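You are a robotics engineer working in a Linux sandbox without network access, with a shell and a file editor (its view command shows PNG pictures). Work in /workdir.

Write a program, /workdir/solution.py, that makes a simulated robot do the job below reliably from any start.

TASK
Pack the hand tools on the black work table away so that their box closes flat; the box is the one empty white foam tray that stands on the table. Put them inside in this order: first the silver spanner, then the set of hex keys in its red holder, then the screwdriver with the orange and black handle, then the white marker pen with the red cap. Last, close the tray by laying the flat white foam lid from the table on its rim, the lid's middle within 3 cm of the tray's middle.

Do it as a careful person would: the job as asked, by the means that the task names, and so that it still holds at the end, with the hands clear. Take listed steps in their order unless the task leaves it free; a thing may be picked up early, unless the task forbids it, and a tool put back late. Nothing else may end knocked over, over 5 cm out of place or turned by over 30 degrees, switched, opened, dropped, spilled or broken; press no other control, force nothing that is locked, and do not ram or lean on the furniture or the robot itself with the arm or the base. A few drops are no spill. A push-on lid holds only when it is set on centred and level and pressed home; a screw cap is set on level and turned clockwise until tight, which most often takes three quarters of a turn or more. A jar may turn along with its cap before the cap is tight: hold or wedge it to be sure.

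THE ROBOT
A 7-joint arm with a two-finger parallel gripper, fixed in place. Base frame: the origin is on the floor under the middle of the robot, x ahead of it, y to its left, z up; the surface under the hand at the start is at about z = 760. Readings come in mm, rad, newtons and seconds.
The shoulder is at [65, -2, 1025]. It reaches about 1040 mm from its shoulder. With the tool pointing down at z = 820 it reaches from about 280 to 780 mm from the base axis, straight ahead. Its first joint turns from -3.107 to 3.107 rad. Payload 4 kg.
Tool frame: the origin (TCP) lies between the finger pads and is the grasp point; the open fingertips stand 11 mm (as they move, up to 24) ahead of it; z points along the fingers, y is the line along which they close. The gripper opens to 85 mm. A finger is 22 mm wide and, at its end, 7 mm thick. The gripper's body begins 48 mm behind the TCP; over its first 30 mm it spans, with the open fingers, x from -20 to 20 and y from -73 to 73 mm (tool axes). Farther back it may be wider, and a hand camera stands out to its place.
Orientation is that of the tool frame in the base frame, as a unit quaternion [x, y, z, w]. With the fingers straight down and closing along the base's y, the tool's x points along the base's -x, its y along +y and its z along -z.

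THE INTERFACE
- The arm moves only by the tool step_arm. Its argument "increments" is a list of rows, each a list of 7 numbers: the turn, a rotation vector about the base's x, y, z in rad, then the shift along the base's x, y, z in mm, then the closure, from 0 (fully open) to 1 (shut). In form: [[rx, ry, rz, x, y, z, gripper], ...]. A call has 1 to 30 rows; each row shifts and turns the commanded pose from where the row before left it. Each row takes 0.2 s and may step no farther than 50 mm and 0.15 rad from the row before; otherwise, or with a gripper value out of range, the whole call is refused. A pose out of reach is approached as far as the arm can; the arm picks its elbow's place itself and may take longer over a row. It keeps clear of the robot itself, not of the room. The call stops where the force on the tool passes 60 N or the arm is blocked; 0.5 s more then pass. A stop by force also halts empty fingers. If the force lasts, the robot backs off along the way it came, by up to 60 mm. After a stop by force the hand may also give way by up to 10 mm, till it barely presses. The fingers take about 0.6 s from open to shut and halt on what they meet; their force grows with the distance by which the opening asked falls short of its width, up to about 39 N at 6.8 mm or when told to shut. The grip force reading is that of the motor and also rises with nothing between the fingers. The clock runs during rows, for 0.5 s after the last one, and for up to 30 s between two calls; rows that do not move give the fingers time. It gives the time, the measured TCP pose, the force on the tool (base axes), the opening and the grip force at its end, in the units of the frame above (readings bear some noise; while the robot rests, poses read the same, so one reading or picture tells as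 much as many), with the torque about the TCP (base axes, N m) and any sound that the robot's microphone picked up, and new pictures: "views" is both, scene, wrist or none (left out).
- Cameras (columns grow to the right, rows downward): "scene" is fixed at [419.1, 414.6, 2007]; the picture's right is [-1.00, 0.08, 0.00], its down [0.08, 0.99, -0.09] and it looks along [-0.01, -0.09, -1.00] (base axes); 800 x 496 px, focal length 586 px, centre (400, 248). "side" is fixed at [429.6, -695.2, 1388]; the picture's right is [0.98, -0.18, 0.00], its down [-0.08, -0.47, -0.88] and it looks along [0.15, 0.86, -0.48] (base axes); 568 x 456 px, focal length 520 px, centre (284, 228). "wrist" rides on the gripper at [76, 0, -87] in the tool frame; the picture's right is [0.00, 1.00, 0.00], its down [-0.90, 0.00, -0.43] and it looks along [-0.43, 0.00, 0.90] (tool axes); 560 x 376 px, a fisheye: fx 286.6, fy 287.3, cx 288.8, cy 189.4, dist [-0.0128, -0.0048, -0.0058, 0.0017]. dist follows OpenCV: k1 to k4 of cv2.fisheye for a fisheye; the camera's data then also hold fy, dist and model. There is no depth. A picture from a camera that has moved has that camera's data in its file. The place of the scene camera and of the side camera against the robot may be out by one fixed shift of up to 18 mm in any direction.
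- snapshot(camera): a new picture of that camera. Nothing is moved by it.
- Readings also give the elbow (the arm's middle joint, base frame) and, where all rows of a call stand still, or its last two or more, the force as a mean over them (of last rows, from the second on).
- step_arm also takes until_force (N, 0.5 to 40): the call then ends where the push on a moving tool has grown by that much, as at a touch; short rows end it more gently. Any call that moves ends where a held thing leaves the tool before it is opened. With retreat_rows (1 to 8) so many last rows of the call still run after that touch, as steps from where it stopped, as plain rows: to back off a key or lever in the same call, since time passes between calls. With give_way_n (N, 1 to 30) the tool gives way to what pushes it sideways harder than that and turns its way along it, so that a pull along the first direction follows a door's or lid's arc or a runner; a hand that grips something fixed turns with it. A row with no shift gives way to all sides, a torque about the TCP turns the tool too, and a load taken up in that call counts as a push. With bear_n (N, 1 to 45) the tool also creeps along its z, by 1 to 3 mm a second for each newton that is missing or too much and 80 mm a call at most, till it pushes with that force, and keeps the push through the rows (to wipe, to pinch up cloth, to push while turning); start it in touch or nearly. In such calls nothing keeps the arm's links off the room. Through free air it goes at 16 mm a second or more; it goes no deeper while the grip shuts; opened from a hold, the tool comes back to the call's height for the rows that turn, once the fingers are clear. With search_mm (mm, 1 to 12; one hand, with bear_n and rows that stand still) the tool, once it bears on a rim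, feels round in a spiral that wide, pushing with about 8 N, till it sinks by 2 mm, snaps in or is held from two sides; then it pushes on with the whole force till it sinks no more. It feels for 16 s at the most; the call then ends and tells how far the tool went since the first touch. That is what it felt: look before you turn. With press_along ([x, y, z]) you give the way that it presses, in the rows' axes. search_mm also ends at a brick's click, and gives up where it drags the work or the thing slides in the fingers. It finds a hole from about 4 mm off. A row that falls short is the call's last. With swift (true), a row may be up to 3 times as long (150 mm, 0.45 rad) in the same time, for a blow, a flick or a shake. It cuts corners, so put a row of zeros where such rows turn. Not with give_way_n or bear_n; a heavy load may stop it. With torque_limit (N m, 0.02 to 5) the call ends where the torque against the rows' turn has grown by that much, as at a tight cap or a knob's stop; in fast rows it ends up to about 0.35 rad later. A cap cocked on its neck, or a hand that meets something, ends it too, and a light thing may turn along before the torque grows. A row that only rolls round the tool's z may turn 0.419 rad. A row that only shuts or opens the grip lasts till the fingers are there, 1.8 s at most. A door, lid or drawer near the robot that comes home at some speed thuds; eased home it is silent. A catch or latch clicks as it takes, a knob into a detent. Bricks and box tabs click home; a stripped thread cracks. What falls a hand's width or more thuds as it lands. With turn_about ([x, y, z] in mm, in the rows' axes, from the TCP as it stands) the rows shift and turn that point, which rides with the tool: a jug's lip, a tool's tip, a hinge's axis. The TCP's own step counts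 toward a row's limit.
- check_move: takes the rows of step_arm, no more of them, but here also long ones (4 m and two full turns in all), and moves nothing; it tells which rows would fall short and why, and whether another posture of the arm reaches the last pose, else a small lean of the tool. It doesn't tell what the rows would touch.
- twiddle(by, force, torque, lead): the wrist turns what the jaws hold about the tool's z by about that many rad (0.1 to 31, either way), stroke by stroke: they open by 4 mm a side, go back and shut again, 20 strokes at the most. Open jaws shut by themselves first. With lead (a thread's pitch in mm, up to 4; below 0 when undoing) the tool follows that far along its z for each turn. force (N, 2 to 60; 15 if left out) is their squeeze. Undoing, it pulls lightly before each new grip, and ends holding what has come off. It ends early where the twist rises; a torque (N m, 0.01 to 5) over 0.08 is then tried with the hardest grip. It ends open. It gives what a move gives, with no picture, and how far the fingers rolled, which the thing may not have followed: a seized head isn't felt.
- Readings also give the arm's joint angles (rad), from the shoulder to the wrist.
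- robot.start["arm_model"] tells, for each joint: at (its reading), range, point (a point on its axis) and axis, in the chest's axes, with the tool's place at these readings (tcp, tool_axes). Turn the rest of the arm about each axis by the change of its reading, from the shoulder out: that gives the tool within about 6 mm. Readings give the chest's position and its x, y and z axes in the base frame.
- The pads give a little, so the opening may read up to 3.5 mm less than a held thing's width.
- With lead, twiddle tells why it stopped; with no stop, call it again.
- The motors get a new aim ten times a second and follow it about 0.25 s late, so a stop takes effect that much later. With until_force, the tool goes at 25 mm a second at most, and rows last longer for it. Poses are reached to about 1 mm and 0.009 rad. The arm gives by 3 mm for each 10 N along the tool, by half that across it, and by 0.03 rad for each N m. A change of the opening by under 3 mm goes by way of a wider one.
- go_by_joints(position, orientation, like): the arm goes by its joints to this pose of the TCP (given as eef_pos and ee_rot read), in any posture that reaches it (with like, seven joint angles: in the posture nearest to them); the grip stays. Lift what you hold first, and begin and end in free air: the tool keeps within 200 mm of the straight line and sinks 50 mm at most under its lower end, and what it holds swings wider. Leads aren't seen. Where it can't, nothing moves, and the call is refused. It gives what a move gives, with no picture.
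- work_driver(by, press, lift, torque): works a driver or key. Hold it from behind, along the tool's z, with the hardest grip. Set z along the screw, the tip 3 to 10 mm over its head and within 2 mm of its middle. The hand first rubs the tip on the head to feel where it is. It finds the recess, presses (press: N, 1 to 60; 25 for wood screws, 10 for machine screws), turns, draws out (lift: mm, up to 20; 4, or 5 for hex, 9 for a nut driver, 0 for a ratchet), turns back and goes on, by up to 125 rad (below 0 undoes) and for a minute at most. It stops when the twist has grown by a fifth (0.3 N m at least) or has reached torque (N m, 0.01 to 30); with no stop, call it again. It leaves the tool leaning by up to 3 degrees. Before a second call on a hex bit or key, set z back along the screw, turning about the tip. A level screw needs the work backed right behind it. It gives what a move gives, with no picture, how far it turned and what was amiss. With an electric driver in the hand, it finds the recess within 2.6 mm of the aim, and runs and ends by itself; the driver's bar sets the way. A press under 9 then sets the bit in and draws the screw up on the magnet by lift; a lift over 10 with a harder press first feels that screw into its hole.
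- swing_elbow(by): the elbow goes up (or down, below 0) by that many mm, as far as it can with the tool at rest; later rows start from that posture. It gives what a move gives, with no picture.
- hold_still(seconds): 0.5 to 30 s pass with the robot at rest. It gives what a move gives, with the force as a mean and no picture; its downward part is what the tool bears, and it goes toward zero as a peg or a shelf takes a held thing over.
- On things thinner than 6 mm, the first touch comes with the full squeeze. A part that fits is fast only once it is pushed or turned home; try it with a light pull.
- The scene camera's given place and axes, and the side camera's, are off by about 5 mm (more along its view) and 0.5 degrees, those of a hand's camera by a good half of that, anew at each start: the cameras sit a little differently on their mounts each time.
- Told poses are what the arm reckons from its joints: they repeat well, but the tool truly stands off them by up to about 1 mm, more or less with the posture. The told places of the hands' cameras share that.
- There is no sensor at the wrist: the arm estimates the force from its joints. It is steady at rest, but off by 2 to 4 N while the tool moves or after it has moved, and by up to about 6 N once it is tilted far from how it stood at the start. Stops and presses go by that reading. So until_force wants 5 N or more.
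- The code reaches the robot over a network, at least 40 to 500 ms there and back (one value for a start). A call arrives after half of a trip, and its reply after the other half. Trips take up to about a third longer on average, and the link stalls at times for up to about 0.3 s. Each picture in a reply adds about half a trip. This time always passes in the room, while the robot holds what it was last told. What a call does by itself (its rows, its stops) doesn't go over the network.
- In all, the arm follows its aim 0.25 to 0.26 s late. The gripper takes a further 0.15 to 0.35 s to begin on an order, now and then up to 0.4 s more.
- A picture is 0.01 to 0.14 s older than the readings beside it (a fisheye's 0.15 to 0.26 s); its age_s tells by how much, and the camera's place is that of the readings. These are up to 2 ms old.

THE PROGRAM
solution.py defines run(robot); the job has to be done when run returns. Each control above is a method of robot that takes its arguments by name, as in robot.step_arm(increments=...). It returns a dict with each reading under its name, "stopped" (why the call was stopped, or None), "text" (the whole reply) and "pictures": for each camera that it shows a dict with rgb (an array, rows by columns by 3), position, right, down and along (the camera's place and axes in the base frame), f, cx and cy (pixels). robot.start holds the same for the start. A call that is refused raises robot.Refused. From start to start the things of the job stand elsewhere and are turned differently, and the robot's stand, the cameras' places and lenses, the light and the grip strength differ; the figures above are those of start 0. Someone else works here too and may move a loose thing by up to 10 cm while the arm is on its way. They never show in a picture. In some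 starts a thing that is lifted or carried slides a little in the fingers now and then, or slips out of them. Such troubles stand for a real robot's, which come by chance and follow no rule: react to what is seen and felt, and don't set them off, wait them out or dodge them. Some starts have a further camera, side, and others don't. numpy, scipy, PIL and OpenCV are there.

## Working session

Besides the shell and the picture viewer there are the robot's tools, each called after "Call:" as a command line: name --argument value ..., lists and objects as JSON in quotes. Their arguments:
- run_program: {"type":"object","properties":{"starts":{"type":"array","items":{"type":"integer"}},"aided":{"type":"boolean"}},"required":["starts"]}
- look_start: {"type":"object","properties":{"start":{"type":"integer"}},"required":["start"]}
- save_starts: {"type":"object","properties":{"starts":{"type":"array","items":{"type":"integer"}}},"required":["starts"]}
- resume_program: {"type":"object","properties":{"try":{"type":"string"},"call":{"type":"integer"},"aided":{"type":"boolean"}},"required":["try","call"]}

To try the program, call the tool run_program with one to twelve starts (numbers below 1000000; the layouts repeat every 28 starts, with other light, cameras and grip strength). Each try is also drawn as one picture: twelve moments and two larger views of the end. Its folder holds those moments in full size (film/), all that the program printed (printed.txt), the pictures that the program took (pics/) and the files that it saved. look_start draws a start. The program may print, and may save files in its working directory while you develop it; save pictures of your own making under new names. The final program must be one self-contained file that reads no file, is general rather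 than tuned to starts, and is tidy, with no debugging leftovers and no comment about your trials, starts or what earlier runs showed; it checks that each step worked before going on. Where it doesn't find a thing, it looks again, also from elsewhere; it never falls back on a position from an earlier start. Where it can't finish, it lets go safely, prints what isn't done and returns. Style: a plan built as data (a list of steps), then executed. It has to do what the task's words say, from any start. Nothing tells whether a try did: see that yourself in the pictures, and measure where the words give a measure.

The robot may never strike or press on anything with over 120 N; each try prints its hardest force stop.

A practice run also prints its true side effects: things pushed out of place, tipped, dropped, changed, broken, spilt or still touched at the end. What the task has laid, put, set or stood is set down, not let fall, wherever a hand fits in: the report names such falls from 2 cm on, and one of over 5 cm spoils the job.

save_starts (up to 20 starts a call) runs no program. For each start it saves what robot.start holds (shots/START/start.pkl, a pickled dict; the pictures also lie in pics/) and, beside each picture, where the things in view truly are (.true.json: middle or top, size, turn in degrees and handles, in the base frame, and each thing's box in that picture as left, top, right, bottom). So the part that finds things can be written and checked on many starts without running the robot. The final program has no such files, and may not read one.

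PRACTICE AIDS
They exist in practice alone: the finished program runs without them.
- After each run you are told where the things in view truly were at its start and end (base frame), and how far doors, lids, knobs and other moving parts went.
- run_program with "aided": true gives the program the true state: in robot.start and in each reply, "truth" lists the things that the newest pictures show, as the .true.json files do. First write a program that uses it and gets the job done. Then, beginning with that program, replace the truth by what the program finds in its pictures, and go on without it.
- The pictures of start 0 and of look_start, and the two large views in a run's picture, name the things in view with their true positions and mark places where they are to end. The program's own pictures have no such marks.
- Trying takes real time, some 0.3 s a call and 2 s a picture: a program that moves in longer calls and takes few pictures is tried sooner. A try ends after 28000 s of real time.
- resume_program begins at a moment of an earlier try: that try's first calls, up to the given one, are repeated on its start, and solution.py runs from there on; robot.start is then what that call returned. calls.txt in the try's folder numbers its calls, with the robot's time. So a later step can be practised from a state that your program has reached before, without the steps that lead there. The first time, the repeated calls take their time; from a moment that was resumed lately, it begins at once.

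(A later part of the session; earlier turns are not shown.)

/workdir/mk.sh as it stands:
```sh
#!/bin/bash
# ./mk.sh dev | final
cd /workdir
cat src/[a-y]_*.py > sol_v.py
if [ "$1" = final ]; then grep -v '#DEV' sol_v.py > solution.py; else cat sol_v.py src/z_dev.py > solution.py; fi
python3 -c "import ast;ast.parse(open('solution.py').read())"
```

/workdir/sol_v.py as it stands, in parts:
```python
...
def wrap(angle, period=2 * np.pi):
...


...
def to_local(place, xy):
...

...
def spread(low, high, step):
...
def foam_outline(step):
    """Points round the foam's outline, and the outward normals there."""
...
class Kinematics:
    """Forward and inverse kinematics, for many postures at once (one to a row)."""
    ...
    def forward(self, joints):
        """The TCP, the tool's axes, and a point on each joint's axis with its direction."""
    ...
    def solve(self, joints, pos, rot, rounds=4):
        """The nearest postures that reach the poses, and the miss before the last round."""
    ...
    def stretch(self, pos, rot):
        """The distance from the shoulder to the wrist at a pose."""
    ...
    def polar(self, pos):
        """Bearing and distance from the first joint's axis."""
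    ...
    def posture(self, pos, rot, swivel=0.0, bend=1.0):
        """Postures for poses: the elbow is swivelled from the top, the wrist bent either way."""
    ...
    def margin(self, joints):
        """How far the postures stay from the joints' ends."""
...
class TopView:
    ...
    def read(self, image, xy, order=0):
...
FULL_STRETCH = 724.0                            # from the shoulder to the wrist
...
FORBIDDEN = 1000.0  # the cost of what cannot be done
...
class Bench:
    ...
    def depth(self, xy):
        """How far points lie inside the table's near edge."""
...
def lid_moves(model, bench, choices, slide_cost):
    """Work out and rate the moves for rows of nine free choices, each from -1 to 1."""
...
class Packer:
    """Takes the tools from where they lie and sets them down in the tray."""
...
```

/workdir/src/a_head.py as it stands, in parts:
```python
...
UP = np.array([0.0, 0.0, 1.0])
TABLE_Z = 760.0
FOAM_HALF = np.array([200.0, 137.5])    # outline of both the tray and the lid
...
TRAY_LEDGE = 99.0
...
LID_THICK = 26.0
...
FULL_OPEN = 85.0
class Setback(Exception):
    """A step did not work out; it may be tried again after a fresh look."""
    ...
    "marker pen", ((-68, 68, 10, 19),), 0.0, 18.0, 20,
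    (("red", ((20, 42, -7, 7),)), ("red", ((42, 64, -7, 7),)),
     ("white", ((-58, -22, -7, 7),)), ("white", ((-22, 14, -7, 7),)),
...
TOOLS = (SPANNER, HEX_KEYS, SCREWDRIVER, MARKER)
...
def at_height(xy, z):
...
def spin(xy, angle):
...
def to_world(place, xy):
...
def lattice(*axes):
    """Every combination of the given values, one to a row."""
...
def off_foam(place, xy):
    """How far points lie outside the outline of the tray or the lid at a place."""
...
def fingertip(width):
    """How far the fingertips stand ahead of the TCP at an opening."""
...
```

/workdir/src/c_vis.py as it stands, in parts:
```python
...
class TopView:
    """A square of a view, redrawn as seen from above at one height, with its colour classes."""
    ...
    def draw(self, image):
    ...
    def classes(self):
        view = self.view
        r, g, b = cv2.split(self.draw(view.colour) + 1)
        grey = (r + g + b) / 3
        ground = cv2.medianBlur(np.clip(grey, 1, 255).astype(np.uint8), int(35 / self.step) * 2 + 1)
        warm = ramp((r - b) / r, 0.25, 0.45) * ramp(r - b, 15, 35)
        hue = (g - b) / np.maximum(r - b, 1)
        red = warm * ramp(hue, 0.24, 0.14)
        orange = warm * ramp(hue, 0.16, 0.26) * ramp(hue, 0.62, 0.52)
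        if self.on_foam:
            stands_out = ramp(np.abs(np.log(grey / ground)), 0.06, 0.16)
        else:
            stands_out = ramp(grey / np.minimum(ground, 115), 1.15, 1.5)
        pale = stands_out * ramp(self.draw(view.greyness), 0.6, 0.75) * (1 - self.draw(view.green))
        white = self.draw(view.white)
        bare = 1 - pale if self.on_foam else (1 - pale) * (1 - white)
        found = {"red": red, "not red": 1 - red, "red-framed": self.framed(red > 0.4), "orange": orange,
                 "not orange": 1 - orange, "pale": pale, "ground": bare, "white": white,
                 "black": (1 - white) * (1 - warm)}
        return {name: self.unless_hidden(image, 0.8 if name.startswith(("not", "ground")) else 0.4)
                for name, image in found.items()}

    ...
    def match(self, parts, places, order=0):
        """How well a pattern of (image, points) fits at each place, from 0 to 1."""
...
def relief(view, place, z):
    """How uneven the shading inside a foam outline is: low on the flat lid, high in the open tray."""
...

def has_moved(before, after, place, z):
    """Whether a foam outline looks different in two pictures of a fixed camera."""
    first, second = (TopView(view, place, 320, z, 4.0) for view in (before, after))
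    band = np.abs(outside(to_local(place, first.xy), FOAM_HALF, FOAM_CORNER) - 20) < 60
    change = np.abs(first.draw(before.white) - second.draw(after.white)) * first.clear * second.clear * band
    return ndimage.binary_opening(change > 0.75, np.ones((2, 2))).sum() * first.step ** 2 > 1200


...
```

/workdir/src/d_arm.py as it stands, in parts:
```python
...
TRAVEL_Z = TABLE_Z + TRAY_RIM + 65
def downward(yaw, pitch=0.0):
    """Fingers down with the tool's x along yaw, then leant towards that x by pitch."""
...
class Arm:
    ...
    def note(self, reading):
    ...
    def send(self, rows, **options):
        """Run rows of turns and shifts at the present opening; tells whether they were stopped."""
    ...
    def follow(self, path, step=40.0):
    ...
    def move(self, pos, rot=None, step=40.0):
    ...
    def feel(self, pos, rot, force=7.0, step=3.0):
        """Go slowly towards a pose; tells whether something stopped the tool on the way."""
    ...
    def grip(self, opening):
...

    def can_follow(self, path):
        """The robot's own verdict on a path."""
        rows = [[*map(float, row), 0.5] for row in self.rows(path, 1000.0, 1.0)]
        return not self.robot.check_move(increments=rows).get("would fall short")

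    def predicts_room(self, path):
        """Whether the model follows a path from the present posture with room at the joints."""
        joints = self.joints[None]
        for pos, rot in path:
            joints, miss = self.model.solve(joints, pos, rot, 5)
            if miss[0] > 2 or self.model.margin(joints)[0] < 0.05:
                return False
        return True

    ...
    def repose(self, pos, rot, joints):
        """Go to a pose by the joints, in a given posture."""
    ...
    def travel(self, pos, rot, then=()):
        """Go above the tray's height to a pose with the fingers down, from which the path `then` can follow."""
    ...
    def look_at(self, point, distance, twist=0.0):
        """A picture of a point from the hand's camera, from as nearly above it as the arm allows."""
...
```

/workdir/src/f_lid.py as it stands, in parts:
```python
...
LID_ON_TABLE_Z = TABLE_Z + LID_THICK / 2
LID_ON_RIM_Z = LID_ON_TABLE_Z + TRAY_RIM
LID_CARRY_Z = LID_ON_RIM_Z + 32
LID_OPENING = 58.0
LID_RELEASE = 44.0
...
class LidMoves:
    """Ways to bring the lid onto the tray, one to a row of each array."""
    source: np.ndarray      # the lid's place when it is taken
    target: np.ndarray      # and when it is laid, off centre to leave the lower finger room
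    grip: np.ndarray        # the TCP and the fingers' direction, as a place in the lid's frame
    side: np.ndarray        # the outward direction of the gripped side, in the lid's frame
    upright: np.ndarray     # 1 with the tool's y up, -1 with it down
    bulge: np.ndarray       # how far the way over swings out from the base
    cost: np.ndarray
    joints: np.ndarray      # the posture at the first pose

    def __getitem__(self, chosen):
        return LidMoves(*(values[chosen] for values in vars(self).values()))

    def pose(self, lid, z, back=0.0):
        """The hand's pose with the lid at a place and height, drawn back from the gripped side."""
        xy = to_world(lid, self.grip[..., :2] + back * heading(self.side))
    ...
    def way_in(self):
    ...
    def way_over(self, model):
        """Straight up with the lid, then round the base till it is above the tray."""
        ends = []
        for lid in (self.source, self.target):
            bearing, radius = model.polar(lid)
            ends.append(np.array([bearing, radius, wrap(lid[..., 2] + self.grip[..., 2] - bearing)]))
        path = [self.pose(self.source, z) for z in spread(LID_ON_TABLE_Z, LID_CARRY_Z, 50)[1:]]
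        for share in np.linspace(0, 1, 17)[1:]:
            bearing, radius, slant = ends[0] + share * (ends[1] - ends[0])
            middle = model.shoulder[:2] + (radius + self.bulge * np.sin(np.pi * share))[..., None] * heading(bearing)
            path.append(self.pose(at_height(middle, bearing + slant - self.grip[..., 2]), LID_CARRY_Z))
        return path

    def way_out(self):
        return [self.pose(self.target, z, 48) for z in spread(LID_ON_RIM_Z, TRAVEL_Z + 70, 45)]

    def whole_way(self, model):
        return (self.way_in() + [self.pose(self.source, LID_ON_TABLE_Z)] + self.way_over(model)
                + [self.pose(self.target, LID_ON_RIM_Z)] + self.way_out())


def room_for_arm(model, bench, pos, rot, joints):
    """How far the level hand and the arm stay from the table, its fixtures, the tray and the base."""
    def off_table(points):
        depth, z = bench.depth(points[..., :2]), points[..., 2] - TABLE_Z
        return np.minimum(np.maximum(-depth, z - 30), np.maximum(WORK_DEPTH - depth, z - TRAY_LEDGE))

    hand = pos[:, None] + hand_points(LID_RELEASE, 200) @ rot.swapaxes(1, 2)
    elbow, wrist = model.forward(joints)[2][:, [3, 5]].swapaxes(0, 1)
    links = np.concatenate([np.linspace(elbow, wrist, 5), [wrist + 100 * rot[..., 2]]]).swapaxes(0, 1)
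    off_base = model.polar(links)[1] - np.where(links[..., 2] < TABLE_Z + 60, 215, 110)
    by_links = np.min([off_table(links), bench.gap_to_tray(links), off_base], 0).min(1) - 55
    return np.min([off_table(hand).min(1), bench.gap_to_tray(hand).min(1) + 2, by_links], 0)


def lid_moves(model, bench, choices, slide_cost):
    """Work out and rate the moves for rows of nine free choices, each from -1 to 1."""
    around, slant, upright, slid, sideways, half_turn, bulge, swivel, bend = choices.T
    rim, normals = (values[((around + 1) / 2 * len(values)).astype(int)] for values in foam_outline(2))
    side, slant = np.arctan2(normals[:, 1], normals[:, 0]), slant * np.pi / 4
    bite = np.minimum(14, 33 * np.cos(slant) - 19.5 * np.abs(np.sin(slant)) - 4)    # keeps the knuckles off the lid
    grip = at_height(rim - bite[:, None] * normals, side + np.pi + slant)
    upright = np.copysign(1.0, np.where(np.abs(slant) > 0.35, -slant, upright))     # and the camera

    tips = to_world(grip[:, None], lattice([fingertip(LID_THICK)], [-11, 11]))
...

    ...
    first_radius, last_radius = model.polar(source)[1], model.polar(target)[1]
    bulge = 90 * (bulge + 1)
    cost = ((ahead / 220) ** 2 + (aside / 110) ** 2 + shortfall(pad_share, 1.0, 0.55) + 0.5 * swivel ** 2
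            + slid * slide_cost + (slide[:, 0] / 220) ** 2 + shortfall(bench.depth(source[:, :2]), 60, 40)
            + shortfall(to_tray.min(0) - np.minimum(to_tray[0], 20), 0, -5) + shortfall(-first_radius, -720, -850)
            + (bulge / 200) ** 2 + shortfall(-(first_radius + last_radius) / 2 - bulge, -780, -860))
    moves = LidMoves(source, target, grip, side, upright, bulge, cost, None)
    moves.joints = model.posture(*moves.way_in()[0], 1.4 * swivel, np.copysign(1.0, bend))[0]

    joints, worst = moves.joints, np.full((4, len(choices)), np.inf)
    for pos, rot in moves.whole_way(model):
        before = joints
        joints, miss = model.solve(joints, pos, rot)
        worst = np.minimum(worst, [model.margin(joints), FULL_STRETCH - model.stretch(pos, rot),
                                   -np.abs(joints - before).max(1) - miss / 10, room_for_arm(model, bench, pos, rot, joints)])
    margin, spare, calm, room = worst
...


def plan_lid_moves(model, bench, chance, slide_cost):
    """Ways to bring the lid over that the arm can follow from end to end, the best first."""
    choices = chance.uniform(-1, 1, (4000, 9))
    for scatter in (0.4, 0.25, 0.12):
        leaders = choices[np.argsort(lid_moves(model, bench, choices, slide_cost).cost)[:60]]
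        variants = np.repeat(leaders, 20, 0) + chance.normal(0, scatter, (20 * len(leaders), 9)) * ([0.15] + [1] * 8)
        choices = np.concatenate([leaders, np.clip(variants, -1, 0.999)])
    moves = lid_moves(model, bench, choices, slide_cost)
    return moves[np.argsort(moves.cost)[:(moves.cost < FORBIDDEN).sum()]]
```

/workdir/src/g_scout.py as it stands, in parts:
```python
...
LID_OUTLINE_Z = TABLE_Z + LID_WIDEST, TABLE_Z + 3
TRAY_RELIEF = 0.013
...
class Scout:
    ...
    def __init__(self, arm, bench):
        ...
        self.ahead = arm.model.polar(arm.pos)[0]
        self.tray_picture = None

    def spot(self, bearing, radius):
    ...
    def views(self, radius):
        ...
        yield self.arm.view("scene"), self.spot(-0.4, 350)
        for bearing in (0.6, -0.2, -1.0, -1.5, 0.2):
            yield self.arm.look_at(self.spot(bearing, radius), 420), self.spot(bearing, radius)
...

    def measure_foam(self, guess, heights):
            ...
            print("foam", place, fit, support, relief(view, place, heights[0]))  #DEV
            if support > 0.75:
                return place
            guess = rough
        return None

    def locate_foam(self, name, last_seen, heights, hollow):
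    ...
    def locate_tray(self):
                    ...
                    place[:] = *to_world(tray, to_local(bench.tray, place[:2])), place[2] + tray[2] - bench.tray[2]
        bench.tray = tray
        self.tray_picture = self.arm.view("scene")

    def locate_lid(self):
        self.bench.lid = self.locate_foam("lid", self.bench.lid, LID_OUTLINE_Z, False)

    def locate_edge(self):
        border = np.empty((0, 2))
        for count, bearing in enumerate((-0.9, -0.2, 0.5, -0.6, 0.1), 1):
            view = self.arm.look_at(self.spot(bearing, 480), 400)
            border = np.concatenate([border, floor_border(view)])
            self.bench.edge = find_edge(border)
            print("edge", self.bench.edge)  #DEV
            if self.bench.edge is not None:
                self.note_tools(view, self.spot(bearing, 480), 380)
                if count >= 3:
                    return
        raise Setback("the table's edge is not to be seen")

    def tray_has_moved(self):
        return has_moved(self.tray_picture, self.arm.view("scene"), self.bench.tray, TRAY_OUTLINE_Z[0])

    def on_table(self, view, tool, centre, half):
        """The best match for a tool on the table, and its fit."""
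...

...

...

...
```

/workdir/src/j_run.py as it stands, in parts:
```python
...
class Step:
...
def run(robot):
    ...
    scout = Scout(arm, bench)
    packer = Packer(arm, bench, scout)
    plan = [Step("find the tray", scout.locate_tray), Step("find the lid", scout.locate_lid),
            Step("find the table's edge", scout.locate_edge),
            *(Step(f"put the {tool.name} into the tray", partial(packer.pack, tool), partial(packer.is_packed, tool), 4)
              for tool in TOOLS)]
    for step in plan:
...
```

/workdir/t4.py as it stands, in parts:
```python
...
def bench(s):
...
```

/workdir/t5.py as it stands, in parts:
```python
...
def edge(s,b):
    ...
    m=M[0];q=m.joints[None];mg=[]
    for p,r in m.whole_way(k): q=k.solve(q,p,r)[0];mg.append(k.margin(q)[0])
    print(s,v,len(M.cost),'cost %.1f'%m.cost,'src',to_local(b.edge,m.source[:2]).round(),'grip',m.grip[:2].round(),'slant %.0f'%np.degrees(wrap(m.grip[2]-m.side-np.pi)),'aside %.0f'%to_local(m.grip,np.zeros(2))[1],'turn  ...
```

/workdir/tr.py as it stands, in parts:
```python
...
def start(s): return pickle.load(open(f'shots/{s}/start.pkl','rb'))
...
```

Call:
run_program --starts '[16]' --aided true

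```text
start 16: the program crashed; ended at 32 s after 11 calls; force stops 0; side effects: none; picture: runs/008_start16/film.png
truly, at the start (base frame, mm): spanner middle [22.0, 602.0, 764.0], turned 140.0 degrees; tray near top [484.0, 574.0, 781.0], turned -76.0 degrees; hex key set middle [176.0, 368.0, 774.0], turned -177.0 degrees; cross screwdriver middle [268.0, 421.0, 775.0], turned -42.0 degrees; marker pen middle [361.0, 149.0, 769.0], turned -23.0 degrees; foam lid middle [761.0, 72.0, 773.0], turned -45.0 degrees; rim of the white tray top [484.0, 574.0, 870.0], turned -75.0 degrees
truly, at the end (base frame, mm): spanner middle [22.0, 602.0, 764.0], turned 140.0 degrees; tray near top [484.0, 574.0, 781.0], turned -76.0 degrees; hex key set middle [176.0, 368.0, 774.0], turned -177.0 degrees; cross screwdriver middle [268.0, 421.0, 775.0], turned -42.0 degrees; marker pen middle [359.0, 148.0, 769.0], turned -23.0 degrees; foam lid middle [761.0, 72.0, 773.0], turned -45.0 degrees; rim of the white tray top [484.0, 574.0, 870.0], turned -75.0 degrees; white tray middle [484.0, 574.0, 815.0], turned -76.0 degrees; sponge middle [109.0, 746.0, 776.0]; wiping cloth middle [230.0, 849.0, 761.0], its own corners [[101.0, 852.0, 761.0], [222.0, 723.0, 761.0], [352.0, 844.0, 761.0], [231.0, 973.0, 761.0]], 100% lying open; memory stick middle [390.0, 872.0, 764.0], turned -25.0 degrees
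Traceback (most recent call last):
  File "solution.py", line 1289, in run
    try:_run(Spy(robot))
        ~~~~^^^^^^^^^^^^
  File "solution.py", line 1251, in run
    print(q[0]);a.follow(path[i:i+2]);print(a.reading['elbow'])
                ~~~~~~~~^^^^^^^^^^^^^
  File "solution.py", line 621, in follow
    raise Setback(f"a move was cut short ({self.reading['stopped']})")
<run_path>.Setback: a move was cut short (stopped in row 2: the arm was blocked (upper arm on something outside); the commanded pose is now the measured one)
```

```bash
cd /workdir && grep -v TRUE runs/008_start16/log.txt
```

```text
   1 go_b 0  17.7 [473.1, -217.1, 985.4] F [3, 4, -7] w 85.1 0 q -1.3 1.2 -0.5 1.3 2.4 -1.8 -2.4 
[-1.25  1.17 -0.46  1.26  2.35 -1.79 -2.39]
   2 check every row is in reach
True
[-1.13  1.22 -0.53  1.38  2.3  -1.52 -2.32]
   3 step 4  19.4 [544.3, -134.6, 944.1] F [0, 6, -6] w 85.1 0 q -1.1 1.2 -0.5 1.4 2.3 -1.5 -2.3 
[220.0, -361.0, 1170.1]
[-1.05  1.19 -0.6   1.58  2.15 -1.27 -2.21]
   4 step 4  20.8 [586.6, -50.6, 945.4] F [2, 2, -6] w 85.1 0 q -1.0 1.2 -0.6 1.6 2.2 -1.3 -2.2 
[248.1, -340.8, 1184.0]
[-0.96  1.2  -0.71  1.78  1.93 -1.   -1.99]
   5 step 4  22.4 [610.1, 44.1, 945.0] F [1, 5, -4] w 85.1 0 q -1.0 1.2 -0.7 1.8 1.9 -1.0 -2.0 
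[277.0, -326.0, 1180.0]
[-0.87  1.27 -0.87  1.99  1.54 -0.75 -1.57]
   6 step 4  23.9 [607.8, 143.2, 944.3] F [1, 5, -5] w 85.1 0 q -0.9 1.2 -0.8 2.0 1.5 -0.8 -1.6 
[313.0, -307.0, 1163.0]
[-0.66  1.32 -0.92  2.19  0.94 -0.85 -0.97]
   7 step 4  25.5 [579.2, 243.5, 945.5] F [1, 5, -6] w 85.1 0 q -0.6 1.3 -0.9 2.2 0.9 -0.9 -1.0 
[380.0, -241.9, 1150.0]
[-0.32  1.36 -0.93  2.35  0.54 -1.26 -0.63]
   8 step 4  27.0 [527.7, 330.5, 945.1] F [1, 5, -5] w 85.1 0 q -0.3 1.3 -0.9 2.3 0.6 -1.3 -0.7 
[447.1, -126.0, 1132.2]
[ 0.07  1.48 -1.02  2.42  0.3  -1.73 -0.43]
   9 step 4  28.5 [455.9, 406.7, 944.8] F [0, 4, -3] w 85.1 0 q 0.1 1.5 -1.0 2.4 0.3 -1.7 -0.5 
[476.0, 29.0, 1080.0]
[ 0.48  1.59 -1.16  2.38  0.15 -2.15 -0.32]
   10 step 4  30.6 [372.4, 466.1, 945.9] F [1, 4, -5] w 85.1 0 q 0.4 1.9 -1.4 2.4 0.4 -2.1 0.2 
[432.0, 150.0, 896.1]
[ 0.66  1.63 -1.22  2.31  0.09 -2.3  -0.29]
   11 step 2  31.9 [345.8, 480.7, 946.9] F [0, 4, -5] w 85.1 0 q 0.5 2.1 -1.6 2.3 0.5 -2.1 0.4 stopped in row 2: the arm was blocked (upper arm on something outside) the upper arm leant on something, up to 25 N stops so far: 1
```

```bash
cd /workdir && python3 - <<'E'
p='src/f_lid.py';s=open(p).read()
s=s.replace('''        """Straight up with the lid, then round the base till it is above the tray."""''','''        """Straight up with the lid, then round the base till it is above the tray, in three legs."""''')
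s=s.replace('''        return path

    def way_out''','''        return path[:-7], path[-7:-3], path[-3:]

    def way_out''')
a=s.index("    def whole_way");b=s.index("def room_for_arm")
s=s[:a]+'''    def whole_way(self, model):
        """All the poses in turn, with None where the elbow, which sinks on the way, is raised."""
        first, second, third = self.way_over(model)
        return [*self.way_in(), self.pose(self.source, LID_ON_TABLE_Z), *first, None, *second, None, *third,
                self.pose(self.target, LID_ON_RIM_Z), *self.way_out()]


'''+s[b:]
s=s.replace('''    for pos, rot in moves.whole_way(model):
        before = joints
        joints, miss = model.solve(joints, pos, rot)
        worst = np.minimum(worst, [model.margin(joints), FULL_STRETCH - model.stretch(pos, rot),
                                   -np.abs(joints - before).max(1) - miss / 10, room_for_arm(model, bench, pos, rot, joints)])''','''    for pose in moves.whole_way(model):
        before = joints
        if pose is not None:
            pos, rot = pose
            joints, miss = model.solve(joints, pos, rot)
        else:
            joints, miss = model.posture(pos, rot, 0.0, np.copysign(1.0, joints[:, 5]))
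        jolt = np.abs(joints - before).max(1) / (1 if pose else 2.5) + miss / 10
        worst = np.minimum(worst, [model.margin(joints), FULL_STRETCH - model.stretch(pos, rot), -jolt,
                                   room_for_arm(model, bench, pos, rot, joints)])''')
s=s.replace("LID_ON_RIM_Z + 32","LID_ON_RIM_Z + 45")
open(p,'w').write(s)
s=open('t5.py').read().replace("for p,r in m.whole_way(k): q=k.solve(q,p,r)[0];mg.append(k.margin(q)[0])","for P in m.whole_way(k):\n        if P:p,r=P\n        q=k.solve(q,p,r)[0] if P else k.posture(p[None],r[None],0.,np.sign(q[:,5]))[0];mg.append(k.margin(q)[0])")
open('t5.py','w').write(s)
E
./mk.sh
export OMP_NUM_THREADS=1; python3 t5.py 0 3 5 7 11 13 > /tmp/a & python3 t5.py 16 17 19 23 24 27 > /tmp/b; wait; cat /tmp/a /tmp/b
```

```text
0 350 959 cost 1.9 src [576.  70.] grip [ -55. -124.] slant -25 aside 2 turn 0 margin 0.26@23 6
3 350 1 cost 6.8 src [757.  61.] grip [-194. -115.] slant 45 aside -101 turn 101 margin 0.13@32 5
5 350 112 cost 3.2 src [698.  80.] grip [-117. -132.] slant -45 aside 11 turn 96 margin 0.27@0 6
7 350 28 cost 4.0 src [709.  80.] grip [-131. -132.] slant -45 aside 1 turn 98 margin 0.26@0 5
11 300 860 cost 3.2 src [333.  72.] grip [ 109. -126.] slant 35 aside 17 turn 2 margin 0.28@32 5
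13 350 973 cost 1.8 src [655.  70.] grip [ -37. -124.] slant -29 aside 28 turn 0 margin 0.27@23 5
16 300 92 cost 6.5 src [483.  70.] grip [ 163. -124.] slant -31 aside 203 turn -31 margin 0.12@3 6
17 300 788 cost 4.1 src [643.  78.] grip [  21. -131.] slant -43 aside 104 turn 0 margin 0.13@23 6
19 350 825 cost 2.6 src [541.  71.] grip [  35. -124.] slant 6 aside 23 turn -40 margin 0.29@20 6
23 350 1076 cost 1.9 src [565.  70.] grip [  -7. -124.] slant -26 aside 48 turn 0 margin 0.26@23 5
24 400 301 cost 3.4 src [468.  70.] grip [ 101. -124.] slant 17 aside 59 turn -65 margin 0.24@23 5
27 300 773 cost 2.7 src [363.  76.] grip [  71. -129.] slant 40 aside -29 turn 0 margin 0.20@0 5
```

```bash
cd /workdir && cat > t3.py <<'E'
from t5 import *
np.set_printoptions(precision=2,suppress=True,linewidth=200)
pts=foam_outline(2)[0]
for s,x,sl,sw,bu in ((16,40,10,0,0),(16,-20,-10,0.2,0),(3,140,35,-.6,-.5)):
    b=bench(s);k=Kinematics(start(s));v,b.edge=edge(s,b)
    ar=np.argmin(np.linalg.norm(pts-[x,-137],axis=1))/len(pts)*2-1
    for ht in(-1,1):
        M=lid_moves(k,b,np.array([[ar,sl/45,-1,1,sw,ht,bu,w,-1] for w in(0,.3,.6)]),1)
        if abs(wrap(M.target[0,2]-M.source[0,2]))>1.5:continue
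        print(s,M.cost);q=M.joints
        for i,P in enumerate(M.whole_way(k)):
            if P:p,r=P
            q=k.solve(q,p,r)[0] if P else k.posture(p,r,0.,np.sign(q[:,5]))[0]
            if i in(0,4,18,19,23,24,27,28,29,32):print(i,to_local(b.edge,p[0,:2]).round(),round(k.stretch(p,r)[0]),k.margin(q),room_for_arm(k,b,p,r,q).round(),q[1])
print(k.low,k.high)
E
python3 t3.py
```

```text
16 [4028.1  4028.17 5077.89]
0 [ 528. -118.] 566 [0.18 0.45 0.5 ] [143. 143. 143.] [-1.33  1.13 -0.47  1.39  2.22 -1.59 -2.34]
4 [ 528. -118.] 618 [0.25 0.48 0.38] [95. 95. 95.] [-1.27  1.55 -0.38  1.15  2.32 -1.56 -2.15]
18 [255. 292.] 313 [ 0.24  0.24 -0.28] [ 65.  65. -14.] [-0.49  1.39 -0.89  2.29  0.57 -1.26 -0.66]
19 [255. 292.] 313 [0.22 0.22 0.22] [65. 65. 65.] [ 0.17  1.05  0.    2.31  0.5  -1.76 -1.47]
23 [ 39. 317.] 304 [ 0.03  0.03 -0.47] [-13. -13. -13.] [ 0.69  1.16 -0.5   2.32 -0.38 -2.01 -1.25]
24 [ 39. 317.] 304 [0.19 0.19 0.19] [-13. -13. -13.] [ 1.08  1.05  0.    2.34 -0.57 -1.78 -1.71]
27 [-117.  280.] 380 [0.28 0.28 0.28] [30. 30. 30.] [ 1.43  1.06 -0.25  2.09 -1.12 -1.76 -1.47]
28 [-117.  280.] 394 [0.25 0.25 0.25] [13. 13. 13.] [ 1.43  1.18 -0.23  2.04 -1.11 -1.79 -1.53]
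29 [-142.  239.] 388 [0.19 0.19 0.19] [20. 20. 20.] [ 1.52  1.19 -0.29  2.06 -1.22 -1.86 -1.56]
32 [-142.  239.] 361 [0.26 0.26 0.26] [99. 99. 99.] [ 1.48  0.86 -0.36  2.14 -1.25 -1.78 -1.33]
16 [1027.51 1027.41 5125.21]
0 [ 486. -118.] 426 [0.4  0.61 0.62] [143. 143. 143.] [-1.53  0.99 -0.51  1.92  1.97 -1.27 -1.98]
4 [ 486. -118.] 493 [0.46 0.71 0.57] [95. 95. 95.] [-1.47  1.49 -0.38  1.68  2.07 -1.22 -1.73]
18 [205. 314.] 313 [ 0.06  0.08 -0.66] [ 50.  50. -34.] [-0.05  1.58 -1.11  2.28  0.18 -1.96 -0.36]
19 [205. 314.] 313 [0.22 0.22 0.22] [50. 50. 50.] [ 0.72  1.05  0.    2.31 -0.42 -1.77 -1.66]
23 [-13. 345.] 432 [0.32 0.32 0.32] [-13. -13. -13.] [ 1.17  1.08 -0.29  1.91 -1.09 -1.73 -1.3 ]
24 [-13. 345.] 432 [0.54 0.54 0.54] [-13. -13. -13.] [ 1.37  1.04  0.    1.92 -1.21 -1.5  -1.4 ]
27 [-168.  311.] 541 [0.38 0.38 0.38] [30. 30. 30.] [ 1.61  1.14 -0.1   1.51 -1.54 -1.66 -1.07]
28 [-168.  311.] 551 [0.39 0.39 0.39] [13. 13. 13.] [ 1.62  1.23 -0.1   1.46 -1.54 -1.66 -1.12]
29 [-193.  270.] 547 [0.32 0.32 0.32] [20. 20. 20.] [ 1.69  1.23 -0.13  1.48 -1.6  -1.72 -1.15]
32 [-193.  270.] 528 [0.31 0.31 0.31] [99. 99. 99.] [ 1.68  0.98 -0.14  1.56 -1.6  -1.74 -0.97]
3 [5018.04 5019.01 6144.97]
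0 [ 563. -119.] 702 [-0.17 -0.04  0.05] [141. 141. 141.] [-0.98  1.4  -0.43  0.59  2.25 -2.08 -2.71]
4 [ 563. -119.] 745 [-0.17 -0.15 -0.12] [95. 95. 95.] [-0.9   1.89 -0.38  0.07  2.29 -2.19 -2.64]
18 [273. 192.] 282 [ 0.14  0.14 -0.33] [ 65.  65. -33.] [-0.58  1.37 -0.82  2.39  0.65 -1.32 -0.67]
19 [273. 192.] 282 [0.12 0.12 0.12] [65. 65. 65.] [ 0.04  1.08  0.    2.41  0.61 -1.85 -1.38]
23 [ 63. 273.] 350 [-0.07 -0.07 -0.67] [19. 19. 19.] [ 0.65  1.24 -0.73  2.17 -0.58 -2.11 -1.1 ]
24 [ 63. 273.] 350 [0.34 0.34 0.34] [19. 19. 19.] [ 1.18  1.03  0.    2.19 -0.91 -1.62 -1.63]
27 [-105.  316.] 549 [0.43 0.43 0.43] [27. 27. 27.] [ 1.46  1.15 -0.11  1.47 -1.44 -1.61 -1.04]
28 [-105.  316.] 559 [0.43 0.43 0.43] [13. 13. 13.] [ 1.46  1.24 -0.1   1.43 -1.44 -1.62 -1.09]
29 [-152.  307.] 584 [0.38 0.38 0.38] [20. 20. 20.] [ 1.52  1.28 -0.13  1.32 -1.48 -1.66 -1.02]
32 [-152.  307.] 567 [0.38 0.38 0.38] [91. 91. 91.] [ 1.52  1.04 -0.14  1.39 -1.49 -1.66 -0.85]
[-3.05 -2.2  -3.05  0.03 -3.05 -2.04 -3.05] [3.05 2.2  3.05 2.53 3.05 2.04 3.05]
```

```bash
cd /workdir && python3 - <<'E'
p='src/f_lid.py';s=open(p).read()
s=s.replace("in three legs","in several legs").replace("return path[:-7], path[-7:-3], path[-3:]","return path[:-9], path[-9:-6], path[-6:-3], path[-3:]")
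s=s.replace('''        first, second, third = self.way_over(model)
        return [*self.way_in(), self.pose(self.source, LID_ON_TABLE_Z), *first, None, *second, None, *third,''','''        over = [pose for leg in self.way_over(model) for pose in (None, *leg)][1:]
        return [*self.way_in(), self.pose(self.source, LID_ON_TABLE_Z), *over,''')
s=s.replace("LID_CARRY_Z = LID_ON_RIM_Z + 45\n","")
s=s.replace("spread(LID_ON_TABLE_Z, LID_CARRY_Z, 50)[1:]","np.linspace(LID_ON_TABLE_Z, self.height, 5)[1:]").replace("LID_CARRY_Z","self.height")
s=s.replace("    bulge: np.ndarray       # how far the way over swings out from the base\n","    height: np.ndarray      # of the way over\n    bulge: np.ndarray       # how far that way swings out from the base\n")
s=s.replace("nine free","ten free").replace("half_turn, bulge, swivel","half_turn, height, bulge, swivel").replace("(4000, 9)","(5000, 10)").replace(", 9)) * ([0.15] + [1] * 8)",", 10)) * ([0.15] + [1] * 9)")
s=s.replace("    bulge = 90 * (bulge + 1)\n","    height, bulge = 58 + 28 * height, 90 * (bulge + 1)\n").replace("+ (bulge / 200) ** 2","+ (height / 100) ** 2 + (bulge / 200) ** 2").replace("upright, bulge, cost","upright, LID_ON_RIM_Z + height, bulge, cost")
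s=s.replace("(0.4, 0.25, 0.12)","(0.45, 0.3, 0.2, 0.1)")
open(p,'w').write(s)
E
./mk.sh
export OMP_NUM_THREADS=1; python3 t5.py 0 3 5 7 11 13 > /tmp/a & python3 t5.py 16 17 19 23 24 27 > /tmp/b; wait; cat /tmp/a /tmp/b
```

```text
0 350 1150 cost 2.2 src [569.  70.] grip [ -37. -124.] slant -26 aside 22 turn 0 margin 0.24@17 8
3 350 87 cost 3.8 src [385.  70.] grip [  69. -124.] slant 32 aside -7 turn -79 margin 0.20@19 8
5 350 583 cost 3.7 src [711.  78.] grip [-135. -131.] slant -43 aside -9 turn 96 margin 0.28@0 8
7 350 138 cost 4.0 src [692.  77.] grip [-141. -130.] slant -41 aside -20 turn 98 margin 0.21@0 8
11 300 1178 cost 2.7 src [647.  73.] grip [ -37. -126.] slant -36 aside 45 turn 2 margin 0.25@21 8
13 350 1071 cost 2.0 src [614.  70.] grip [ -41. -124.] slant -31 aside 27 turn 0 margin 0.30@30 8
16 300 1175 cost 2.4 src [515.  72.] grip [   7. -124.] slant -2 aside 11 turn -31 margin 0.30@19 8
17 300 1148 cost 2.6 src [628.  72.] grip [ -79. -126.] slant -35 aside 8 turn 0 margin 0.27@17 8
19 350 1138 cost 2.0 src [573.  71.] grip [  17. -124.] slant 8 aside -0 turn -40 margin 0.35@21 8
23 350 1082 cost 2.1 src [591.  70.] grip [ -33. -124.] slant -30 aside 33 turn 0 margin 0.31@17 8
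24 400 1127 cost 2.0 src [536.  70.] grip [  25. -124.] slant 12 aside -2 turn -65 margin 0.33@18 8
27 300 922 cost 2.9 src [368.  76.] grip [  75. -129.] slant 40 aside -26 turn 0 margin 0.21@33 8
```

```bash
cd /workdir && python3 - <<'E'
p='src/f_lid.py';s=open(p).read()
s=s.replace("    source: np.ndarray      # the","    choices: np.ndarray     # what the rest was worked out from\n    source: np.ndarray      # the").replace("LidMoves(source, target","LidMoves(choices, source, target")
s=s.replace("around, slant, upright, slid, sideways, half_turn","slid, sideways, around, slant, upright, half_turn").replace("([0.15] + [1] * 9)","([1, 1, 0.15] + [1] * 7)")
s=s.replace('''def plan_lid_moves(model, bench, chance, slide_cost):
    """Ways to bring the lid over that the arm can follow from end to end, the best first."""
    choices = chance.uniform(-1, 1, (5000, 10))
''','''def plan_lid_moves(model, bench, chance, slide_cost, former=None):
    """The best way found to bring the lid over; `former` is the plan that it has been slid for."""
    choices = chance.uniform(-1, 1, (5000, 10))
    if former is not None:
        choices[:30] = [-1, 0, *former.choices[2:]]
''').replace('''    return moves[np.argsort(moves.cost)[:(moves.cost < FORBIDDEN).sum()]]
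''','''    if moves.cost.min() >= FORBIDDEN:
        raise Setback("the arm has no way to bring the lid over")
    return moves[moves.cost.argmin()]
''')
open(p,'w').write(s)

p='src/c_vis.py';s=open(p).read()
s=s.replace('''def has_moved(''','''def fit_stack(view, lid, tray):
    """The places of the lid and the tray beneath it, and the share of their joint outline that they explain."""
    z = TABLE_Z + TRAY_LEDGE + LID_THICK
    top = TopView(view, tray, 500, z, 2.0)
    blobs, _ = ndimage.label(ndimage.binary_opening(top.draw(view.white) > 0.5, np.ones((15, 15))))
    blob = ndimage.binary_fill_holes(np.isin(blobs, blobs[(off_foam(tray, top.xy) < -40) & (blobs > 0)]))
    border = blob & ~ndimage.binary_erosion(blob) & ndimage.binary_erosion(top.clear > 0.99, np.ones((9, 9)))
    points = top.xy[border][::2]
    if len(points) < 100:
        return lid, tray, 0.0
    slant = (view.eye[:2] - points) / (view.eye[2] - z)
    on_tray = points + slant * (spread(TABLE_Z + 5, TABLE_Z + TRAY_LEDGE, 32) - z)[:, None, None]
    guess = np.concatenate([lid, tray, [0.0]])

    def misses(trial):
        apart = np.minimum(off_foam(trial[:3], points + slant * trial[6]), off_foam(trial[3:6], on_tray).min(0))
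        return np.append(np.sign(apart) * 2 * np.sqrt(np.log1p((apart / 2) ** 2)),
                         [0.02, 0.02, 2, 0.3, 0.3, 40, 0.5] * (trial - guess))

    starts = [np.concatenate([first, tray, [0.0]]) for first in (lid, tray, *(lid + lattice([-45, 45], [-45, 45], [-0.2, 0.2])))]
    best = min((optimize.least_squares(misses, start, x_scale=[1, 1, 0.01, 1, 1, 0.01, 1]) for start in starts),
               key=lambda result: result.cost)
    print("  lift", best.x[6])  #DEV
    return best.x[:3], best.x[3:6], float((np.abs(best.fun[:-7]) < 2.6).mean())


def has_moved(''')
s=s.replace('''"black": (1 - white) * (1 - warm)}''','''"black": (1 - white) * (1 - warm), "maybe red": 0.6 + 0.4 * red}''')
open(p,'w').write(s)
p='src/a_head.py';s=open(p).read()
s=s.replace('''("red", ((42, 64, -7, 7),)),''','''("red", ((42, 64, -7, 7),)), ("maybe red", ((-66, -62, -5, 5),)),''')
open(p,'w').write(s)

p='src/d_arm.py';s=open(p).read()
a=s.index("    def can_follow");b=s.index("    def predicts_room")
s=s[:a]+'''    def raise_elbow(self):
        highest = self.model.posture(self.pos[None], self.rot[None])[0]
        top, now = self.model.forward(np.array([highest[0], self.joints]))[2][:, 3, 2]
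        if top - now > 6:
            self.note(self.robot.swing_elbow(by=float(top - now)))

'''+s[b:]
open(p,'w').write(s)

p='src/g_scout.py';s=open(p).read()
s=s.replace("self.tray_picture = None","self.tray_picture = self.lid_picture = None")
s=s.replace('''        self.bench.lid = self.locate_foam("lid", self.bench.lid, LID_OUTLINE_Z, False)
''','''        self.bench.lid = self.locate_foam("lid", self.bench.lid, LID_OUTLINE_Z, False)
        self.lid_picture = self.arm.view("scene")

    def locate_stack(self):
        """Measure the lid on the tray; tells whether the picture bears out that it lies there."""
        bench = self.bench
        for twist in (0.0, 0.6):
            view = self.arm.look_at(at_height(bench.tray[:2], LID_ON_RIM_Z), 360, twist)
            lid, tray, support = fit_stack(view, bench.lid, bench.tray)
            print("stack", lid, tray, support, relief(view, lid, LID_ON_RIM_Z))  #DEV
            if support > 0.8 and relief(view, lid, LID_ON_RIM_Z) < TRAY_RELIEF:
                bench.lid, bench.tray = lid, tray
                self.tray_picture = self.lid_picture = self.arm.view("scene")
                return True
        return False
''')
s=s.replace('''            if support > 0.75:
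                return place
''','''            if support > 0.75:
                return at_height(place[:2], guess[2] + wrap(place[2] - guess[2], np.pi))
''').replace("            guess = rough\n","            guess = at_height(rough[:2], guess[2])\n")
s=s.replace('''    def on_table(self''','''    def check_lid_unmoved(self, z):
        if has_moved(self.lid_picture, self.arm.view("scene"), self.bench.lid, z):
            raise Setback("the lid is no longer where it was")

    def on_table(self''')
s=s.replace("        bench.tray = tray\n","        bench.tray, self.ahead = tray, self.arm.model.polar(tray)[0]\n")
s=s.replace("enumerate((-0.9, -0.2, 0.5, -0.6, 0.1), 1)","enumerate((-0.5, 0.0, 0.5, -0.8, 0.2), 1)").replace("self.spot(bearing, 480)","self.spot(bearing, 540)")
s=s.replace("(0.6, -0.2, -1.0, -1.5, 0.2)","(0.6, 0.0, -0.6, -1.1, 1.0)")
open(p,'w').write(s)

p='src/j_run.py';s=open(p).read()
s=s.replace("    packer = Packer(arm, bench, scout)\n","    packer, closer = Packer(arm, bench, scout), Closer(arm, bench, scout)\n")
s=s.replace("for tool in TOOLS)]",'''for tool in TOOLS),
            Step("lay the lid on the tray", closer.cover, scout.locate_stack, 4),
            Step("centre the lid", closer.centre, closer.is_centred, 5)]''')
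open(p,'w').write(s)
E
cat > src/i_close.py <<'E'
# ---------------------------------------------------------------- closing the tray

LID_SQUEEZE = 4.5   # the foam is pinched by this much only
PRESS_DEPTH = 3.5


class Closer:
    """Brings the lid from the table onto the tray."""

    def __init__(self, arm, bench, scout):
        self.arm, self.bench, self.scout = arm, bench, scout
        self.chance = np.random.default_rng(0)

    def slide(self, shift, z):
        """Slide the lid, whose middle is at height z, under a light press of the open fingertips."""
        arm, model, lid = self.arm, self.arm.model, self.bench.lid
        touch = at_height(lid[:2], z + LID_THICK / 2 + fingertip(FULL_OPEN))
        shift = at_height(shift, 0.0)
        rots = downward(model.polar(touch + shift / 2)[0], np.radians(np.arange(0, 50, 4)))
        above = at_height(lid[:2], max(TRAVEL_Z, touch[2] + 40))
        rot = rots[np.argmax(np.maximum(model.stretch(above, rots), model.stretch(above + shift, rots)) < 700)]
        arm.opening = FULL_OPEN
        arm.travel(above, rot, [(touch, rot), (touch + shift / 2, rot), (touch + shift, rot)])
        arm.move(touch + 22 * UP, rot, 25)
        self.scout.check_lid_unmoved(z)
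        if not arm.feel(touch - 18 * UP, rot, force=6.0, step=2.0):
            raise Setback("the lid is not under the fingers")
        count = int(np.linalg.norm(shift) / 9) + 4
        arm.send([[0, 0, 0, 0, 0, -PRESS_DEPTH], [0] * 6])
        arm.send([[0, 0, 0, *shift / count]] * count)
        self.bench.lid = at_height(arm.pos[:2], lid[2])
        arm.send([[0, 0, 0, 0, 0, 15]] * 2)

    def bring_to_edge(self):
        """Slide the lid until it juts out over the table's edge where it can be taken."""
        bench, moves = self.bench, None
        for slides in range(6):
            self.scout.locate_lid()
            moves = plan_lid_moves(self.arm.model, bench, self.chance, 1.0 + slides, moves)
            print("LIDPLAN", moves.cost, to_local(bench.edge, moves.source[:2]), moves.grip, moves.height, moves.bulge, moves.joints)  #DEV
            goal = moves.source[:2]
            if np.allclose(goal, bench.lid[:2]):
                return moves
            if bench.depth(bench.lid[:2]) > 200:    # the last stretch to the edge follows a fresh look
                goal = goal + spin([0, 150 - bench.depth(goal)], bench.edge[2])
            self.slide(goal - bench.lid[:2], LID_ON_TABLE_Z)
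        raise Setback("the lid does not slide to the table's edge")

    def check_hold(self):
        if self.arm.width < LID_THICK - LID_SQUEEZE + 1.8:
            self.arm.load = None
            raise Setback("the lid is not between the fingers")

    def cover(self):
        arm, bench, scout = self.arm, self.bench, self.scout
        if scout.tray_has_moved():
            scout.locate_tray()
        moves = self.bring_to_edge()
        first, *rest = moves.way_in()
        arm.repose(*first, moves.joints)
        arm.opening = LID_OPENING
        arm.follow(rest[:-2])
        scout.check_lid_unmoved(LID_ON_TABLE_Z)
        arm.follow(rest[-2:], 20)
        scout.check_lid_unmoved(LID_ON_TABLE_Z)
        pos, rot = moves.pose(moves.source, LID_ON_TABLE_Z)
        if arm.feel(pos, rot, force=9.0, step=5.0):
            raise Setback("the fingers met something on the way to the lid")
        arm.grip(LID_THICK - LID_SQUEEZE)
        corners = lattice(*np.outer([*FOAM_HALF, LID_THICK / 2], [-1, 1]))
        arm.load = (at_height(to_world(moves.source, corners[:, :2]), pos[2] + corners[:, 2]) - pos) @ rot
        self.check_hold()

        for index, leg in enumerate(moves.way_over(arm.model)):
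            if index:
                arm.raise_elbow()
            arm.follow(leg, 25)
            self.check_hold()
        print("tray moved", scout.tray_has_moved())
        arm.feel(*moves.pose(moves.target, LID_ON_RIM_Z - 1), step=4.0)
        self.check_hold()
        arm.grip(LID_RELEASE)
        arm.load, bench.lid = None, moves.target
        first, *rest = moves.way_out()
        arm.move(*first, 10)
        arm.follow(rest)

    def offset(self):
        return self.bench.tray[:2] - self.bench.lid[:2]

    def centre(self):
        self.slide(self.offset(), LID_ON_RIM_Z)

    def is_centred(self):
        return self.scout.locate_stack() and np.linalg.norm(self.offset()) < 8


E
./mk.sh
cat > lg.py <<'E'
# compact log: lg.py run [from-pattern] [max lines]
import sys,re,glob
for d in sorted(glob.glob('runs/'+sys.argv[1])):
    L=open(d+'/log.txt').read().split('\n');i=next((i for i,l in enumerate(L) if re.search(sys.argv[2],l)),len(L)) if len(sys.argv)>2 else 0
    n=int(sys.argv[3]) if len(sys.argv)>3 else 999;b=int(sys.argv[4]) if len(sys.argv)>4 else 0
    print('==',d)
    L=[l for l in L[max(i-b,0):] if not re.search(r'snap|TRUE (spray|spong|wiping|memory|emerg|right|left|feed|dark)',l)]
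    for l in L[:n]:
        l=re.sub(r' q( -?\d\.\d){7}','',l) if len(sys.argv)<6 else l
        if re.match(r'\s+\d+ ',l): l=re.sub(r'(\d\d\d)\.\d',r'\1',l)
        print(re.sub(r'\s+',' ',l).replace(',','').strip()[:200])
E
```

```text
(no output)
```

Call:
run_program --starts '[0,3]' --aided true

```text
start 0: the program ran to its end; ended at 348 s after 209 calls; force stops 0; side effects: none; picture: runs/009_start0/film.png
truly, at the start (base frame, mm): spanner middle [138.0, 565.0, 764.0], turned -134.0 degrees; tray near top [530.0, 573.0, 781.0], turned -45.0 degrees; hex key set middle [257.0, 354.0, 774.0], turned -151.0 degrees; cross screwdriver middle [430.0, 311.0, 775.0], turned -118.0 degrees; marker pen middle [558.0, 205.0, 769.0], turned -30.0 degrees; foam lid middle [700.0, -52.0, 773.0], turned -45.0 degrees; rim of the white tray top [530.0, 573.0, 870.0], turned -44.0 degrees; white tray middle [530.0, 573.0, 815.0], turned -45.0 degrees
truly, at the end (base frame, mm): spanner middle [611.0, 593.0, 785.0], turned -45.0 degrees; hex key set middle [580.0, 528.0, 795.0], turned -74.0 degrees; cross screwdriver middle [526.0, 549.0, 796.0], turned -74.0 degrees; marker pen middle [440.0, 656.0, 791.0], turned 45.0 degrees; foam lid middle [525.0, 550.0, 883.0], turned -45.0 degrees; rim of the white tray top [533.0, 577.0, 870.0], turned -44.0 degrees; white tray middle [533.0, 577.0, 815.0], turned -45.0 degrees
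truly, parts that move: spray bottle trigger turns from 0 (shut) to 20 (open) degrees: -0 at the start, -0 to -0 on the way, -0 at the end; emergency stop slides from 0 (shut) to 8 (open) mm: 0 at the start, 0 to 0 on the way, 0 at the end; feed direction switch turns from 0 (shut) to 60 (open) degrees: 0 at the start, 0 to 0 on the way, 0 at the end; right feed button slides from 0 (shut) to 4 (open) mm: -0 at the start, -0 to -0 on the way, -0 at the end

start 3: the program ran to its end; ended at 337 s after 173 calls; force stops 0; side effects: none; picture: runs/009_start3/film.png
truly, at the start (base frame, mm): spanner middle [126.0, 529.0, 764.0], turned 116.0 degrees; tray near top [618.0, 566.0, 781.0], turned 56.0 degrees; hex key set middle [249.0, 399.0, 774.0], turned 51.0 degrees; cross screwdriver middle [387.0, 334.0, 775.0], turned -78.0 degrees; marker pen middle [708.0, 256.0, 769.0], turned -152.0 degrees; foam lid middle [775.0, -51.0, 773.0], turned -45.0 degrees; rim of the white tray top [618.0, 566.0, 870.0], turned 58.0 degrees
truly, at the end (base frame, mm): spanner middle [629.0, 494.0, 785.0], turned 57.0 degrees; hex key set middle [578.0, 525.0, 795.0], turned 37.0 degrees; cross screwdriver middle [574.0, 603.0, 796.0], turned -134.0 degrees; marker pen middle [684.0, 624.0, 790.0], turned -153.0 degrees; foam lid middle [574.0, 577.0, 883.0], turned -126.0 degrees; rim of the white tray top [618.0, 566.0, 870.0], turned 58.0 degrees; white tray middle [618.0, 566.0, 815.0], turned 56.0 degrees
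truly, parts that move: spray bottle trigger turns from 0 (shut) to 20 (open) degrees: -0 at the start, -0 to -0 on the way, -0 at the end; emergency stop slides from 0 (shut) to 8 (open) mm: 0 at the start, 0 to 0 on the way, 0 at the end; right feed button slides from 0 (shut) to 4 (open) mm: -0 at the start, -0 to -0 on the way, -0 at the end; feed direction switch turns from 0 (shut) to 60 (open) degrees: 0 at the start, 0 to 0 on the way, 0 at the end; left feed button slides from 0 (shut) to 4 (open) mm: -0 at the start, -0 to -0 on the way, -0 at the end; load button slides from 0 (shut) to 4 (open) mm: -0 at the start, -0 to -0 on the way, -0 at the end; dark guide wheel turns from 0 (shut) to 360 (open) degrees: 0 at the start, 0 to 0 on the way, 0 at the end
```

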